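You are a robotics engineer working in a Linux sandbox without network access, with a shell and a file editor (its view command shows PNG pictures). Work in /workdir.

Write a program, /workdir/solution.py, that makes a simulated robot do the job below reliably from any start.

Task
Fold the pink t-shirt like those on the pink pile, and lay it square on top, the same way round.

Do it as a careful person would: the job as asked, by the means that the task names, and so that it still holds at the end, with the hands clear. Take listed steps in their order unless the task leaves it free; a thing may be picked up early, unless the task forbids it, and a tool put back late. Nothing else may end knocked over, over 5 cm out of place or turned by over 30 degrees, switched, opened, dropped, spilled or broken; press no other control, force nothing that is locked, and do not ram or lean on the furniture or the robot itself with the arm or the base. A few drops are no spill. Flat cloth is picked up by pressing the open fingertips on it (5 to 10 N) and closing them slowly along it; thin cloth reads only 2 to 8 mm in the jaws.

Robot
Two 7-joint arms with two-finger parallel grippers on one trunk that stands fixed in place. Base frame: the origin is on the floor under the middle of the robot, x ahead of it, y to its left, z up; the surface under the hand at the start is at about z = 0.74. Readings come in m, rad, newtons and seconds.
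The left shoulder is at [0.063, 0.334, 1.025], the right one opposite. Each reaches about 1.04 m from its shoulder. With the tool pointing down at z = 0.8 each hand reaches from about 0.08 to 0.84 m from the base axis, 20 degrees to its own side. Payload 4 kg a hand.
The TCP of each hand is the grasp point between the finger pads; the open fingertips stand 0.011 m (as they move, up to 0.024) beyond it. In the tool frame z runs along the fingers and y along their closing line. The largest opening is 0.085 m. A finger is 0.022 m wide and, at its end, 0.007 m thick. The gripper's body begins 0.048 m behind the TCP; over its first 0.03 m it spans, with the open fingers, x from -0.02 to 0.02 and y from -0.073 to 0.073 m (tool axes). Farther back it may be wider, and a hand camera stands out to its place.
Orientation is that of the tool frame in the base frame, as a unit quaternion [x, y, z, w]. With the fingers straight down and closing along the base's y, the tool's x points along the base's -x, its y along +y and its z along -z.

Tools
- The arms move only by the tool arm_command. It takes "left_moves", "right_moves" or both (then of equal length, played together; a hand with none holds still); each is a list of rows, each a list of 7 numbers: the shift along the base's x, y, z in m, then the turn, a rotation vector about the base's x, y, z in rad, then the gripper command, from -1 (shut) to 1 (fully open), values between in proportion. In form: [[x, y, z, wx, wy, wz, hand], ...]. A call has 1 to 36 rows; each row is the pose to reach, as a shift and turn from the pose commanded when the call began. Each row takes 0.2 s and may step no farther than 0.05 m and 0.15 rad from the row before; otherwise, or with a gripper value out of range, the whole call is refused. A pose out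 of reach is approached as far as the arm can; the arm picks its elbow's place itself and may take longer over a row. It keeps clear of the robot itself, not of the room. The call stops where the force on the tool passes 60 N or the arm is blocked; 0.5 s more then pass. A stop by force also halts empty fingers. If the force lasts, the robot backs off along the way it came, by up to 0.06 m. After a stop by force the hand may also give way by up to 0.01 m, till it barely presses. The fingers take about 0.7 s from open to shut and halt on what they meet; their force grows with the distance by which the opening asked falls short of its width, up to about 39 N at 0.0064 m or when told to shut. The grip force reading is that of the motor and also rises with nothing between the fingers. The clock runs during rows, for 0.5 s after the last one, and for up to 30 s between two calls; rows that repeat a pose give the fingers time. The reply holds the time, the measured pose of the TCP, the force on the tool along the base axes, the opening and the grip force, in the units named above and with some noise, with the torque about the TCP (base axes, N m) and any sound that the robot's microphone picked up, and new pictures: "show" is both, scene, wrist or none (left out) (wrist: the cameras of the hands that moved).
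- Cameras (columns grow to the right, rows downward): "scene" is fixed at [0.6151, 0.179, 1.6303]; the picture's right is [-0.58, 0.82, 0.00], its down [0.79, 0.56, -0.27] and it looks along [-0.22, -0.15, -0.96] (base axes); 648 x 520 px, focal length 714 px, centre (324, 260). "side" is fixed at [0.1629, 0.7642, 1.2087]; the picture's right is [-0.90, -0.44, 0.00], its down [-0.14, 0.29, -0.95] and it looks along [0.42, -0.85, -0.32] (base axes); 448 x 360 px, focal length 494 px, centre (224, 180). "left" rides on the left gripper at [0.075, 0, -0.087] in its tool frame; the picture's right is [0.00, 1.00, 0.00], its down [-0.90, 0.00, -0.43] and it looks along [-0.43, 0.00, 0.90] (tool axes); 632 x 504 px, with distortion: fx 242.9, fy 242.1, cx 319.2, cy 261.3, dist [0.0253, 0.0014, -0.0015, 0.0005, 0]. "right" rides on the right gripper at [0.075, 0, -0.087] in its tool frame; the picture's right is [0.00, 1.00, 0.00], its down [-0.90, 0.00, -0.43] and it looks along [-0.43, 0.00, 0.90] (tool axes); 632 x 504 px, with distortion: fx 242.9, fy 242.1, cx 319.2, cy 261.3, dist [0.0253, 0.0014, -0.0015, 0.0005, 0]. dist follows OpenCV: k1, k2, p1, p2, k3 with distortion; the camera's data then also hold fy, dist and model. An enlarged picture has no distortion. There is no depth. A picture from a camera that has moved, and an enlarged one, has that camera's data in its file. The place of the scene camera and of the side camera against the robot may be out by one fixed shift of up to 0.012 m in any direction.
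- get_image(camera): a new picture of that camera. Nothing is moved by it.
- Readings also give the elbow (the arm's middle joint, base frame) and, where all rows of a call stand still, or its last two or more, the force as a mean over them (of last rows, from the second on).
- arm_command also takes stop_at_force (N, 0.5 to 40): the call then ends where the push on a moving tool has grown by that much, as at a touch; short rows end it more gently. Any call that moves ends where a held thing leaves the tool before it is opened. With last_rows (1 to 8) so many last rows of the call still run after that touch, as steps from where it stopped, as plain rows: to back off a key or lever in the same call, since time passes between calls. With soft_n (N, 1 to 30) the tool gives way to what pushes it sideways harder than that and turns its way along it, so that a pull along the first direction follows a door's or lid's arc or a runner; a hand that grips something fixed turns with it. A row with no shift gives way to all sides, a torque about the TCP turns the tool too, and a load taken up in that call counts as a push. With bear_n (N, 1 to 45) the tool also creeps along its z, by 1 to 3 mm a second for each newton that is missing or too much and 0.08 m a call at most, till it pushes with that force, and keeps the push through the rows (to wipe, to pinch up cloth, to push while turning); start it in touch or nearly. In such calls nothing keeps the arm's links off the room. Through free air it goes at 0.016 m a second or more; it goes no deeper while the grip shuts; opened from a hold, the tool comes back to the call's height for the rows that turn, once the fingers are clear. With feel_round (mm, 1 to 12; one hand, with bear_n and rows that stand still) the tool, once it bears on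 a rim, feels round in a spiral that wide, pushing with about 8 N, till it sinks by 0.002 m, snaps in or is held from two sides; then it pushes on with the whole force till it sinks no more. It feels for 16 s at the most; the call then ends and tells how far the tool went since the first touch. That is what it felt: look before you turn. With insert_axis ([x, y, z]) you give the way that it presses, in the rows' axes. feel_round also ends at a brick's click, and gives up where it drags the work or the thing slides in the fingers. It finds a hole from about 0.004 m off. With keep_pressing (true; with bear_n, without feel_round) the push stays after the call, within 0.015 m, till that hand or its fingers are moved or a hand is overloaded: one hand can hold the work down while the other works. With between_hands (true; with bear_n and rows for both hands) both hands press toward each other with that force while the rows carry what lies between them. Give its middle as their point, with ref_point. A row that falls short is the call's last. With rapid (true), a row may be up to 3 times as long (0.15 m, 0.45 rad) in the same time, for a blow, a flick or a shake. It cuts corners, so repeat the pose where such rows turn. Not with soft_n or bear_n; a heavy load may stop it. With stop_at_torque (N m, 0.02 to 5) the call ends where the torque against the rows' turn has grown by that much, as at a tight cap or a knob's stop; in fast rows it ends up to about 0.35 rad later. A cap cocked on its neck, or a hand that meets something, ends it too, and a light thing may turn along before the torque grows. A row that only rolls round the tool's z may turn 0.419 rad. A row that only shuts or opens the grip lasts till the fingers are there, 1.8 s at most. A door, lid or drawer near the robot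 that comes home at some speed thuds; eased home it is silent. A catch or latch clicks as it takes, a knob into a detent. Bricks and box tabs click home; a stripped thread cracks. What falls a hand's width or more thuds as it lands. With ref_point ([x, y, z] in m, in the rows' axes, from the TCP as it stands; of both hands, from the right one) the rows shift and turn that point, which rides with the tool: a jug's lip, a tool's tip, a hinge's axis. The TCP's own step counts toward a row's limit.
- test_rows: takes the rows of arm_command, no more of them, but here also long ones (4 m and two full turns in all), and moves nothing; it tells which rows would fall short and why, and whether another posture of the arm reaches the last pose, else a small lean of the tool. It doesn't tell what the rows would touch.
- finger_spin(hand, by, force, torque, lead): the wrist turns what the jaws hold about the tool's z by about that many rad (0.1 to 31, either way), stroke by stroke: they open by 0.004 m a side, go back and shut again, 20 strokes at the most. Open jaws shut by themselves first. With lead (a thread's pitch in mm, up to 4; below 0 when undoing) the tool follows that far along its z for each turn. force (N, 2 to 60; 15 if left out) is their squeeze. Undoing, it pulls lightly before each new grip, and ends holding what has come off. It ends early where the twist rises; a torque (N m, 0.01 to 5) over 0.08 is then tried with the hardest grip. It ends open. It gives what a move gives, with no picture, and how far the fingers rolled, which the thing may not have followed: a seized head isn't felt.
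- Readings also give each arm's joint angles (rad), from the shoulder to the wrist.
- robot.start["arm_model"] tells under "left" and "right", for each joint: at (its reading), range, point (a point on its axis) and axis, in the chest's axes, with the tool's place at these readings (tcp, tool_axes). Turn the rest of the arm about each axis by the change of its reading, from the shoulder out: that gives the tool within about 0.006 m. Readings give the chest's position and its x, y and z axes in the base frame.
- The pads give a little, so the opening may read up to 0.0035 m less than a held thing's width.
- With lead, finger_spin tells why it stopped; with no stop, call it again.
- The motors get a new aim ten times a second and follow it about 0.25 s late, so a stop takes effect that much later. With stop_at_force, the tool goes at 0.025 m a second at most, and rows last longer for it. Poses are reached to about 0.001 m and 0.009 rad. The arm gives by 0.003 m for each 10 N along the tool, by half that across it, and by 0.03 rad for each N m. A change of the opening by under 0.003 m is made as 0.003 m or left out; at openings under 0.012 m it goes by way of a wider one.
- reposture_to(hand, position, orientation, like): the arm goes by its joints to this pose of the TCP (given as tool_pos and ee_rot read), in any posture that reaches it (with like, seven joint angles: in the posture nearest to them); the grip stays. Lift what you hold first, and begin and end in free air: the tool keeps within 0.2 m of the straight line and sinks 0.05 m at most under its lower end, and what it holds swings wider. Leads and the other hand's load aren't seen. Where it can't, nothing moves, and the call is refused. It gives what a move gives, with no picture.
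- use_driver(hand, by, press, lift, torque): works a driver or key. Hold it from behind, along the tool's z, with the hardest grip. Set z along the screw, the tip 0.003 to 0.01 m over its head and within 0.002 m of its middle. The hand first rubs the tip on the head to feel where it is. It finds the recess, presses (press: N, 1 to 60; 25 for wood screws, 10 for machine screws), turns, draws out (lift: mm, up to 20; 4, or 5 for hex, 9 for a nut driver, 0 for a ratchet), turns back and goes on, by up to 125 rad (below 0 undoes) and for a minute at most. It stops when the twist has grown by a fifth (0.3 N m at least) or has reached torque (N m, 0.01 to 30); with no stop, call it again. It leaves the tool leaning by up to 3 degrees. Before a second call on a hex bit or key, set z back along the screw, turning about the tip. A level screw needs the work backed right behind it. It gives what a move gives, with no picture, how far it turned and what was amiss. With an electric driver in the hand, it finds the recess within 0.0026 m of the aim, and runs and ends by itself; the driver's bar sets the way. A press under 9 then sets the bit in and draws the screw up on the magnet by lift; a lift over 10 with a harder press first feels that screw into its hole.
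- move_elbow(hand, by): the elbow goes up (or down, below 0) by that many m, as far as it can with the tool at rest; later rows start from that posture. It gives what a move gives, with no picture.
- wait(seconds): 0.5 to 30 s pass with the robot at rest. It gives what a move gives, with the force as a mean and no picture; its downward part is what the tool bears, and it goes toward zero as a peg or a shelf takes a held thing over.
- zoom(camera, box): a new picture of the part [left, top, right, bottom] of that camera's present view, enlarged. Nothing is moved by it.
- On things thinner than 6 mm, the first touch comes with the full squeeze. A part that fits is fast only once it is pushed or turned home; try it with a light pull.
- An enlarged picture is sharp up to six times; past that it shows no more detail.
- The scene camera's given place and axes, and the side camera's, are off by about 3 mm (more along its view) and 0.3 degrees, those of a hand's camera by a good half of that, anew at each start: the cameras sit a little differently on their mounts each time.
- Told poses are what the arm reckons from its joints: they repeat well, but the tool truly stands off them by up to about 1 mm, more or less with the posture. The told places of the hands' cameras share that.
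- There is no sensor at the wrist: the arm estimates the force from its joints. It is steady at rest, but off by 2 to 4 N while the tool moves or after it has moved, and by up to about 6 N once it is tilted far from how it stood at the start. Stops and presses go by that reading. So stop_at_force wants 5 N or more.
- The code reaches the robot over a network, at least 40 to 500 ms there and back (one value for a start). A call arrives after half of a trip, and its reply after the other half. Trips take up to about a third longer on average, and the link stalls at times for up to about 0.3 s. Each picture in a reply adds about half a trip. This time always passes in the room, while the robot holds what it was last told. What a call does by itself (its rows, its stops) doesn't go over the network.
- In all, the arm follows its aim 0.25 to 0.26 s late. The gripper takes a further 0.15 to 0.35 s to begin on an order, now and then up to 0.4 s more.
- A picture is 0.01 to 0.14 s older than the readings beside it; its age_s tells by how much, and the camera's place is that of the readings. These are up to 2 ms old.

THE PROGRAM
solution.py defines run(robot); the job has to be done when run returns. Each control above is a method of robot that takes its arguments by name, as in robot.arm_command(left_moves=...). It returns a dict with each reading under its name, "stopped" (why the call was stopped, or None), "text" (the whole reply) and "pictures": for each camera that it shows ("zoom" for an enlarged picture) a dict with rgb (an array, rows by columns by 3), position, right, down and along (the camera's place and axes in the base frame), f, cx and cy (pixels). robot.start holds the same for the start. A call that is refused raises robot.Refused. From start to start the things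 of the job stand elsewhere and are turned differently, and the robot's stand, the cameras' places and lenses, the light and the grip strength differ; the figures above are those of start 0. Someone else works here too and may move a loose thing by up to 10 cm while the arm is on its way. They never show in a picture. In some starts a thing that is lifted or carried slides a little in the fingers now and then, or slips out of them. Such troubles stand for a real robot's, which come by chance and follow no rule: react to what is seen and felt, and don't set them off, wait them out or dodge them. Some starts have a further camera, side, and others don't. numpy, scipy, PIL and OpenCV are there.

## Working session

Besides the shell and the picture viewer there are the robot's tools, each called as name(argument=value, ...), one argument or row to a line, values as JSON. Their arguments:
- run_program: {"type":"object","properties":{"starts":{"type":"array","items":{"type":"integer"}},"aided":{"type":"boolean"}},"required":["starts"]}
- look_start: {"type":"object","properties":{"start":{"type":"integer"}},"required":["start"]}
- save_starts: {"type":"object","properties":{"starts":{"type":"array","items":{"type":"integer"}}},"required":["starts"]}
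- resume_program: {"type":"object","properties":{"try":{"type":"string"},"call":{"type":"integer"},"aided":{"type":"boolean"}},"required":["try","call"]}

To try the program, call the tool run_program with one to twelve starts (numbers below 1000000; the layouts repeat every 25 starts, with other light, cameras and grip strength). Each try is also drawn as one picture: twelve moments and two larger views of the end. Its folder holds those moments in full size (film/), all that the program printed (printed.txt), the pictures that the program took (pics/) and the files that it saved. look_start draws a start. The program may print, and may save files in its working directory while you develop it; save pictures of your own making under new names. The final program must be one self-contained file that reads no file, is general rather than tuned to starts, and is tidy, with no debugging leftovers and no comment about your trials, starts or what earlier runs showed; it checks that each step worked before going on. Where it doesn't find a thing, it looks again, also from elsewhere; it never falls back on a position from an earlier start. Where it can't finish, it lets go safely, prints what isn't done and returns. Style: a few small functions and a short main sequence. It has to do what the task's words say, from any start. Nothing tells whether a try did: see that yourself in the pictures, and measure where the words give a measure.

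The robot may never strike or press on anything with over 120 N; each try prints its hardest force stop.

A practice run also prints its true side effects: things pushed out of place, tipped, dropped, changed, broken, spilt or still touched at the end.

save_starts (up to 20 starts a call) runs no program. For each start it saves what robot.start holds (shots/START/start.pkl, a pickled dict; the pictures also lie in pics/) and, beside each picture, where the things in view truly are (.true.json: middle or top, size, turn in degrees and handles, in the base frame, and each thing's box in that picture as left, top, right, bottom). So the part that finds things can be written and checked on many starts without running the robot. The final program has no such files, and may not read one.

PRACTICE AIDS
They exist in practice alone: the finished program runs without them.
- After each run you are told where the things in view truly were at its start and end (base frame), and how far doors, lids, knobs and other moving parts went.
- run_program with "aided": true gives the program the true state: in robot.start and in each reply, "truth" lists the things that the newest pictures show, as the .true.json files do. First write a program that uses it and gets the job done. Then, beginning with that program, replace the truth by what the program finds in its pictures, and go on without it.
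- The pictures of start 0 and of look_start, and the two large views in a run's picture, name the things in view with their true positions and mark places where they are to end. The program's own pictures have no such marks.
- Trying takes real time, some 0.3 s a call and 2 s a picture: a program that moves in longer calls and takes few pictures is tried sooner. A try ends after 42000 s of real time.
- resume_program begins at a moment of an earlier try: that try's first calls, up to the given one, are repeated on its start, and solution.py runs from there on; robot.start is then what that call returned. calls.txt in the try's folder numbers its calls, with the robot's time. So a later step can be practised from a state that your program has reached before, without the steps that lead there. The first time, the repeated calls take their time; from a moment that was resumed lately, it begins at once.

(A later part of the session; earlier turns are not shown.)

run_program(
  starts=[0,1,2,4,5,6,10,12,15,16,21,24],
  aided=true,
)

```text
start 0: the program ran to its end; ended at 197 s after 98 calls; force stops 0; side effects: none; picture: runs/009_start0/film.png
truly, at the start (base frame, m): pink t-shirt middle [0.614, 0.156, 0.766], its own corners (two of the hem, then the upper outer ends) [[0.564, 0.162, 0.742], [0.624, 0.145, 0.767], [0.502, 0.214, 0.742], [0.61, 0.068, 0.741]], the middle of its top edge [0.661, 0.273, 0.743], 20% lying open; folded pink t-shirt middle [0.54, -0.286, 0.771], turned -95.0 degrees
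truly, at the end (base frame, m): pink t-shirt middle [0.507, -0.289, 0.788], its own corners (two of the hem, then the upper outer ends) [[0.654, -0.216, 0.809], [0.644, -0.394, 0.748], [0.517, -0.305, 0.786], [0.535, -0.306, 0.786]], the middle of its top edge [0.584, -0.326, 0.788], 36% lying open; folded pink t-shirt middle [0.54, -0.286, 0.771], turned -95.0 degrees; folded pink t-shirt middle [0.549, -0.287, 0.75], turned -98.0 degrees

start 1: the program ran to its end; ended at 257 s after 128 calls; force stops 0; side effects: none; picture: runs/009_start1/film.png
truly, at the start (base frame, m): pink t-shirt middle [0.459, -0.018, 0.766], its own corners (two of the hem, then the upper outer ends) [[0.419, 0.011, 0.742], [0.463, -0.033, 0.767], [0.389, 0.087, 0.742], [0.413, -0.093, 0.741]], the middle of its top edge [0.556, 0.062, 0.743], 20% lying open; folded pink t-shirt middle [0.43, -0.408, 0.771], turned -69.0 degrees; folded pink t-shirt middle [0.439, -0.397, 0.75], turned -72.0 degrees
truly, at the end (base frame, m): pink t-shirt middle [0.334, -0.403, 0.782], its own corners (two of the hem, then the upper outer ends) [[0.434, -0.336, 0.807], [0.445, -0.421, 0.784], [0.267, -0.388, 0.753], [0.23, -0.405, 0.77]], the middle of its top edge [0.294, -0.314, 0.742], 25% lying open; folded pink t-shirt middle [0.43, -0.408, 0.771], turned -69.0 degrees; folded pink t-shirt middle [0.439, -0.397, 0.75], turned -72.0 degrees

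start 2: the program ran to its end; ended at 169 s after 78 calls; force stops 0; side effects: none; picture: runs/009_start2/film.png
truly, at the start (base frame, m): pink t-shirt middle [0.589, 0.007, 0.766], its own corners (two of the hem, then the upper outer ends) [[0.542, 0.022, 0.742], [0.597, -0.005, 0.767], [0.489, 0.083, 0.742], [0.571, -0.079, 0.741]], the middle of its top edge [0.655, 0.115, 0.743], 20% lying open; folded pink t-shirt middle [0.613, -0.384, 0.771], turned -69.0 degrees; folded pink t-shirt middle [0.621, -0.372, 0.75], turned -72.0 degrees
truly, at the end (base frame, m): pink t-shirt middle [0.612, -0.342, 0.787], its own corners (two of the hem, then the upper outer ends) [[0.7, -0.195, 0.762], [0.742, -0.322, 0.754], [0.625, -0.325, 0.791], [0.621, -0.361, 0.799]], the middle of its top edge [0.616, -0.389, 0.818], 28% lying open; folded pink t-shirt middle [0.625, -0.41, 0.771], turned -66.0 degrees; folded pink t-shirt middle [0.626, -0.386, 0.75], turned -71.0 degrees

start 4: the program crashed; ended at 12 s after 8 calls; force stops 0; side effects: none; picture: runs/009_start4/film.png
truly, at the start (base frame, m): pink t-shirt middle [0.528, -0.504, 0.766], its own corners (two of the hem, then the upper outer ends) [[0.483, -0.483, 0.742], [0.535, -0.517, 0.767], [0.438, -0.416, 0.742], [0.499, -0.587, 0.741]], the middle of its top edge [0.607, -0.406, 0.743], 20% lying open; folded pink t-shirt middle [0.616, -0.763, 0.771], turned -80.0 degrees; folded pink t-shirt middle [0.628, -0.751, 0.75], turned -83.0 degrees
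truly, at the end (base frame, m): pink t-shirt middle [0.528, -0.504, 0.766], its own corners (two of the hem, then the upper outer ends) [[0.483, -0.483, 0.742], [0.535, -0.517, 0.767], [0.438, -0.416, 0.742], [0.499, -0.587, 0.741]], the middle of its top edge [0.607, -0.406, 0.743], 20% lying open; folded pink t-shirt middle [0.616, -0.763, 0.771], turned -80.0 degrees; folded pink t-shirt middle [0.628, -0.751, 0.75], turned -83.0 degrees; thermometer box middle [0.52, 0.66, 0.749], turned 4.0 degrees; white mailer right inner wall middle [0.492, 0.796, 0.741], turned to 0.0 degrees (shut 90.0, open 0.0); white mailer right wall top middle [0.492, 0.83, 0.741], turned to 0.0 degrees (shut 90.0, open 0.0); white mailer right front ear middle [0.4, 0.873, 0.741], turned to -0.0 degrees (shut 90.0, open 0.0); white mailer right outer wall middle [0.492, 0.865, 0.741], turned to 0.0 degrees (shut 90.0, open 0.0)
truly, parts that move: white mailer right inner wall turns from 90 (shut) to 0 (open) degrees: 0 at the start, 0 to 0 on the way, 0 at the end; white mailer right wall top turns from 90 (shut) to 0 (open) degrees: 0 at the start, 0 to 0 on the way, 0 at the end; white mailer right front ear turns from 90 (shut) to 0 (open) degrees: -0 at the start, -0 to -0 on the way, -0 at the end; white mailer right outer wall turns from 90 (shut) to 0 (open) degrees: 0 at the start, 0 to 0 on the way, 0 at the end
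Traceback (most recent call last):
  File "solution.py", line 948, in run
    _run(_Spy(robot))
    ~~~~^^^^^^^^^^^^^
  File "solution.py", line 908, in run
    job.survey()
    ~~~~~~~~~~^^
  File "solution.py", line 560, in survey
    close = self.arms.pictures({OTHER[hand]: rest_pose(OTHER[hand]), hand: view_pose(hand, rough[:2], 0.3)})[1]
            ~~~~~~~~~~~~~~~~~~^^^^^^^^^^^^^^^^^^^^^^^^^^^^^^^^^^^^^^^^^^^^^^^^^^^^^^^^^^^^^^^^^^^^^^^^^^^^^^
  File "solution.py", line 503, in pictures
    return [self.robot.get_image(camera=hand)['pictures'][hand] for hand in poses]
            ~~~~~~~~~~~~~~~~~~~~^^^^^^^^^^^^^
  File "solution.py", line 940, in call
    log('   truth', *([t['own_corners'], t['neck'], t['lies_open'], t['top_z'], t['corners']] if 'own_corners' in t else [t['centre'], t['yaw']]))
                                                                                                                                       ~^^^^^^^
KeyError: 'yaw'

start 5: the program ran to its end; ended at 184 s after 88 calls; force stops 0; side effects: none; picture: runs/009_start5/film.png
truly, at the start (base frame, m): pink t-shirt middle [0.615, -0.017, 0.766], its own corners (two of the hem, then the upper outer ends) [[0.572, 0.008, 0.742], [0.62, -0.031, 0.767], [0.535, 0.081, 0.742], [0.577, -0.096, 0.741]], the middle of its top edge [0.704, 0.072, 0.743], 20% lying open; folded pink t-shirt middle [0.653, -0.251, 0.771], turned -102.0 degrees; folded pink t-shirt middle [0.663, -0.254, 0.75], turned -105.0 degrees
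truly, at the end (base frame, m): pink t-shirt middle [0.675, -0.248, 0.8], its own corners (two of the hem, then the upper outer ends) [[0.783, -0.231, 0.778], [0.796, -0.323, 0.759], [0.695, -0.227, 0.826], [0.707, -0.205, 0.782]], the middle of its top edge [0.773, -0.255, 0.802], 23% lying open; folded pink t-shirt middle [0.649, -0.25, 0.771], turned -103.0 degrees; folded pink t-shirt middle [0.659, -0.253, 0.75], turned -105.0 degrees

start 6: the program ran to its end; ended at 213 s after 92 calls; force stops 0; side effects: none; picture: runs/009_start6/film.png
truly, at the start (base frame, m): pink t-shirt middle [0.469, 0.021, 0.766], its own corners (two of the hem, then the upper outer ends) [[0.419, 0.026, 0.742], [0.479, 0.01, 0.767], [0.356, 0.077, 0.742], [0.467, -0.067, 0.741]], the middle of its top edge [0.514, 0.138, 0.743], 20% lying open; folded pink t-shirt middle [0.53, -0.4, 0.771], turned -105.0 degrees; folded pink t-shirt middle [0.54, -0.402, 0.75], turned -108.0 degrees
truly, at the end (base frame, m): pink t-shirt middle [0.411, -0.346, 0.775], its own corners (two of the hem, then the upper outer ends) [[0.487, -0.313, 0.786], [0.551, -0.453, 0.783], [0.252, -0.322, 0.767], [0.326, -0.21, 0.759]], the middle of its top edge [0.24, -0.297, 0.742], 35% lying open; folded pink t-shirt middle [0.535, -0.401, 0.771], turned -105.0 degrees; folded pink t-shirt middle [0.545, -0.402, 0.75], turned -108.0 degrees

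start 10: the program ran to its end; ended at 187 s after 88 calls; force stops 0; side effects: none; picture: runs/009_start10/film.png
truly, at the start (base frame, m): pink t-shirt middle [0.473, 0.129, 0.766], its own corners (two of the hem, then the upper outer ends) [[0.432, 0.158, 0.742], [0.477, 0.114, 0.767], [0.402, 0.233, 0.742], [0.428, 0.053, 0.741]], the middle of its top edge [0.569, 0.21, 0.743], 20% lying open; folded pink t-shirt middle [0.449, -0.21, 0.771], turned -76.0 degrees; folded pink t-shirt middle [0.459, -0.197, 0.75], turned -78.0 degrees
truly, at the end (base frame, m): pink t-shirt middle [0.408, -0.17, 0.794], its own corners (two of the hem, then the upper outer ends) [[0.529, -0.158, 0.785], [0.563, -0.239, 0.793], [0.398, -0.221, 0.786], [0.398, -0.099, 0.793]], the middle of its top edge [0.436, -0.129, 0.825], 26% lying open; folded pink t-shirt middle [0.449, -0.21, 0.771], turned -76.0 degrees; folded pink t-shirt middle [0.459, -0.197, 0.75], turned -78.0 degrees

start 12: the program ran to its end; ended at 210 s after 89 calls; force stops 0; side effects: none; picture: runs/009_start12/film.png
truly, at the start (base frame, m): pink t-shirt middle [0.5, 0.079, 0.766], its own corners (two of the hem, then the upper outer ends) [[0.462, 0.11, 0.742], [0.503, 0.064, 0.767], [0.437, 0.188, 0.742], [0.45, 0.006, 0.741]], the middle of its top edge [0.602, 0.153, 0.743], 20% lying open; folded pink t-shirt middle [0.539, -0.204, 0.771], turned -118.0 degrees; folded pink t-shirt middle [0.549, -0.2, 0.75], turned -120.0 degrees
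truly, at the end (base frame, m): pink t-shirt middle [0.543, -0.16, 0.783], its own corners (two of the hem, then the upper outer ends) [[0.705, -0.056, 0.744], [0.567, -0.277, 0.785], [0.537, -0.161, 0.786], [0.574, -0.013, 0.741]], the middle of its top edge [0.614, -0.233, 0.799], 34% lying open; folded pink t-shirt middle [0.533, -0.217, 0.771], turned -117.0 degrees; folded pink t-shirt middle [0.543, -0.212, 0.75], turned -120.0 degrees

start 15: the program ran to its end; ended at 151 s after 78 calls; force stops 0; side effects: club tee on the floor; picture: runs/009_start15/film.png
truly, at the start (base frame, m): pink t-shirt middle [0.526, 0.03, 0.766], its own corners (two of the hem, then the upper outer ends) [[0.489, 0.062, 0.742], [0.529, 0.015, 0.767], [0.465, 0.14, 0.742], [0.475, -0.042, 0.741]], the middle of its top edge [0.63, 0.101, 0.743], 20% lying open; folded pink t-shirt middle [0.57, -0.341, 0.771], turned -120.0 degrees; folded pink t-shirt middle [0.58, -0.338, 0.75], turned -122.0 degrees
truly, at the end (base frame, m): pink t-shirt middle [0.307, 0.101, 0.031], its own corners (two of the hem, then the upper outer ends) [[0.277, 0.031, 0.002], [0.296, 0.2, 0.001], [0.227, 0.107, 0.006], [0.259, 0.128, 0.034]], the middle of its top edge [0.363, 0.111, 0.029], 16% lying open; folded pink t-shirt middle [0.57, -0.341, 0.771], turned -120.0 degrees; folded pink t-shirt middle [0.58, -0.338, 0.75], turned -122.0 degrees
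not done: the t-shirt is not in sight

start 16: the program ran to its end; ended at 188 s after 78 calls; force stops 0; side effects: club tee on the floor; picture: runs/009_start16/film.png
truly, at the start (base frame, m): pink t-shirt middle [0.493, 0.054, 0.766], its own corners (two of the hem, then the upper outer ends) [[0.443, 0.055, 0.742], [0.504, 0.043, 0.767], [0.376, 0.099, 0.742], [0.499, -0.034, 0.741]], the middle of its top edge [0.527, 0.175, 0.743], 20% lying open; folded pink t-shirt middle [0.533, -0.358, 0.771], turned -69.0 degrees; folded pink t-shirt middle [0.542, -0.347, 0.75], turned -71.0 degrees
truly, at the end (base frame, m): pink t-shirt middle [0.231, 0.122, 0.043], its own corners (two of the hem, then the upper outer ends) [[0.231, 0.04, 0.05], [0.231, 0.188, 0.001], [0.171, 0.091, 0.058], [0.179, 0.121, 0.051]], the middle of its top edge [0.279, 0.169, 0.023], 17% lying open
not done: the t-shirt is not in sight

start 21: the program crashed; ended at 10 s after 8 calls; force stops 0; side effects: none; picture: runs/009_start21/film.png
truly, at the start (base frame, m): pink t-shirt middle [0.435, -0.467, 0.766], its own corners (two of the hem, then the upper outer ends) [[0.39, -0.447, 0.742], [0.442, -0.481, 0.767], [0.345, -0.379, 0.742], [0.406, -0.55, 0.741]], the middle of its top edge [0.514, -0.369, 0.743], 20% lying open; folded pink t-shirt middle [0.4, -0.796, 0.771], turned -81.0 degrees; folded pink t-shirt middle [0.412, -0.784, 0.75], turned -84.0 degrees
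truly, at the end (base frame, m): pink t-shirt middle [0.435, -0.467, 0.766], its own corners (two of the hem, then the upper outer ends) [[0.39, -0.447, 0.742], [0.442, -0.481, 0.767], [0.345, -0.379, 0.742], [0.406, -0.55, 0.741]], the middle of its top edge [0.514, -0.369, 0.743], 20% lying open; folded pink t-shirt middle [0.4, -0.796, 0.771], turned -81.0 degrees; folded pink t-shirt middle [0.412, -0.784, 0.75], turned -84.0 degrees; thermometer box middle [0.37, 0.71, 0.749], turned 4.0 degrees; white mailer right inner wall middle [0.342, 0.846, 0.741], turned to 0.0 degrees (shut 90.0, open 0.0)
truly, parts that move: white mailer right inner wall turns from 90 (shut) to 0 (open) degrees: 0 at the start, 0 to 0 on the way, 0 at the end
Traceback (most recent call last):
  File "solution.py", line 948, in run
    _run(_Spy(robot))
    ~~~~^^^^^^^^^^^^^
  File "solution.py", line 908, in run
    job.survey()
    ~~~~~~~~~~^^
  File "solution.py", line 560, in survey
    close = self.arms.pictures({OTHER[hand]: rest_pose(OTHER[hand]), hand: view_pose(hand, rough[:2], 0.3)})[1]
            ~~~~~~~~~~~~~~~~~~^^^^^^^^^^^^^^^^^^^^^^^^^^^^^^^^^^^^^^^^^^^^^^^^^^^^^^^^^^^^^^^^^^^^^^^^^^^^^^
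  File "solution.py", line 503, in pictures
    return [self.robot.get_image(camera=hand)['pictures'][hand] for hand in poses]
            ~~~~~~~~~~~~~~~~~~~~^^^^^^^^^^^^^
  File "solution.py", line 940, in call
    log('   truth', *([t['own_corners'], t['neck'], t['lies_open'], t['top_z'], t['corners']] if 'own_corners' in t else [t['centre'], t['yaw']]))
                                                                                                                                       ~^^^^^^^
KeyError: 'yaw'

start 24: the program ran to its end; ended at 244 s after 115 calls; force stops 0; side effects: club tee on the floor; picture: runs/009_start24/film.png
truly, at the start (base frame, m): pink t-shirt middle [0.613, 0.024, 0.766], its own corners (two of the hem, then the upper outer ends) [[0.579, 0.06, 0.742], [0.614, 0.009, 0.767], [0.564, 0.139, 0.742], [0.555, -0.042, 0.741]], the middle of its top edge [0.724, 0.084, 0.743], 20% lying open; folded pink t-shirt middle [0.556, -0.338, 0.771], turned -90.0 degrees; folded pink t-shirt middle [0.565, -0.335, 0.75], turned -93.0 degrees
truly, at the end (base frame, m): pink t-shirt middle [0.363, 0.058, 0.032], its own corners (two of the hem, then the upper outer ends) [[0.347, -0.073, 0.002], [0.372, 0.183, 0.004], [0.268, 0.026, 0.008], [0.301, 0.07, 0.023]], the middle of its top edge [0.416, 0.079, 0.028], 19% lying open; folded pink t-shirt middle [0.556, -0.338, 0.771], turned -90.0 degrees; folded pink t-shirt middle [0.565, -0.335, 0.75], turned -93.0 degrees
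not done: the t-shirt is not in sight
```

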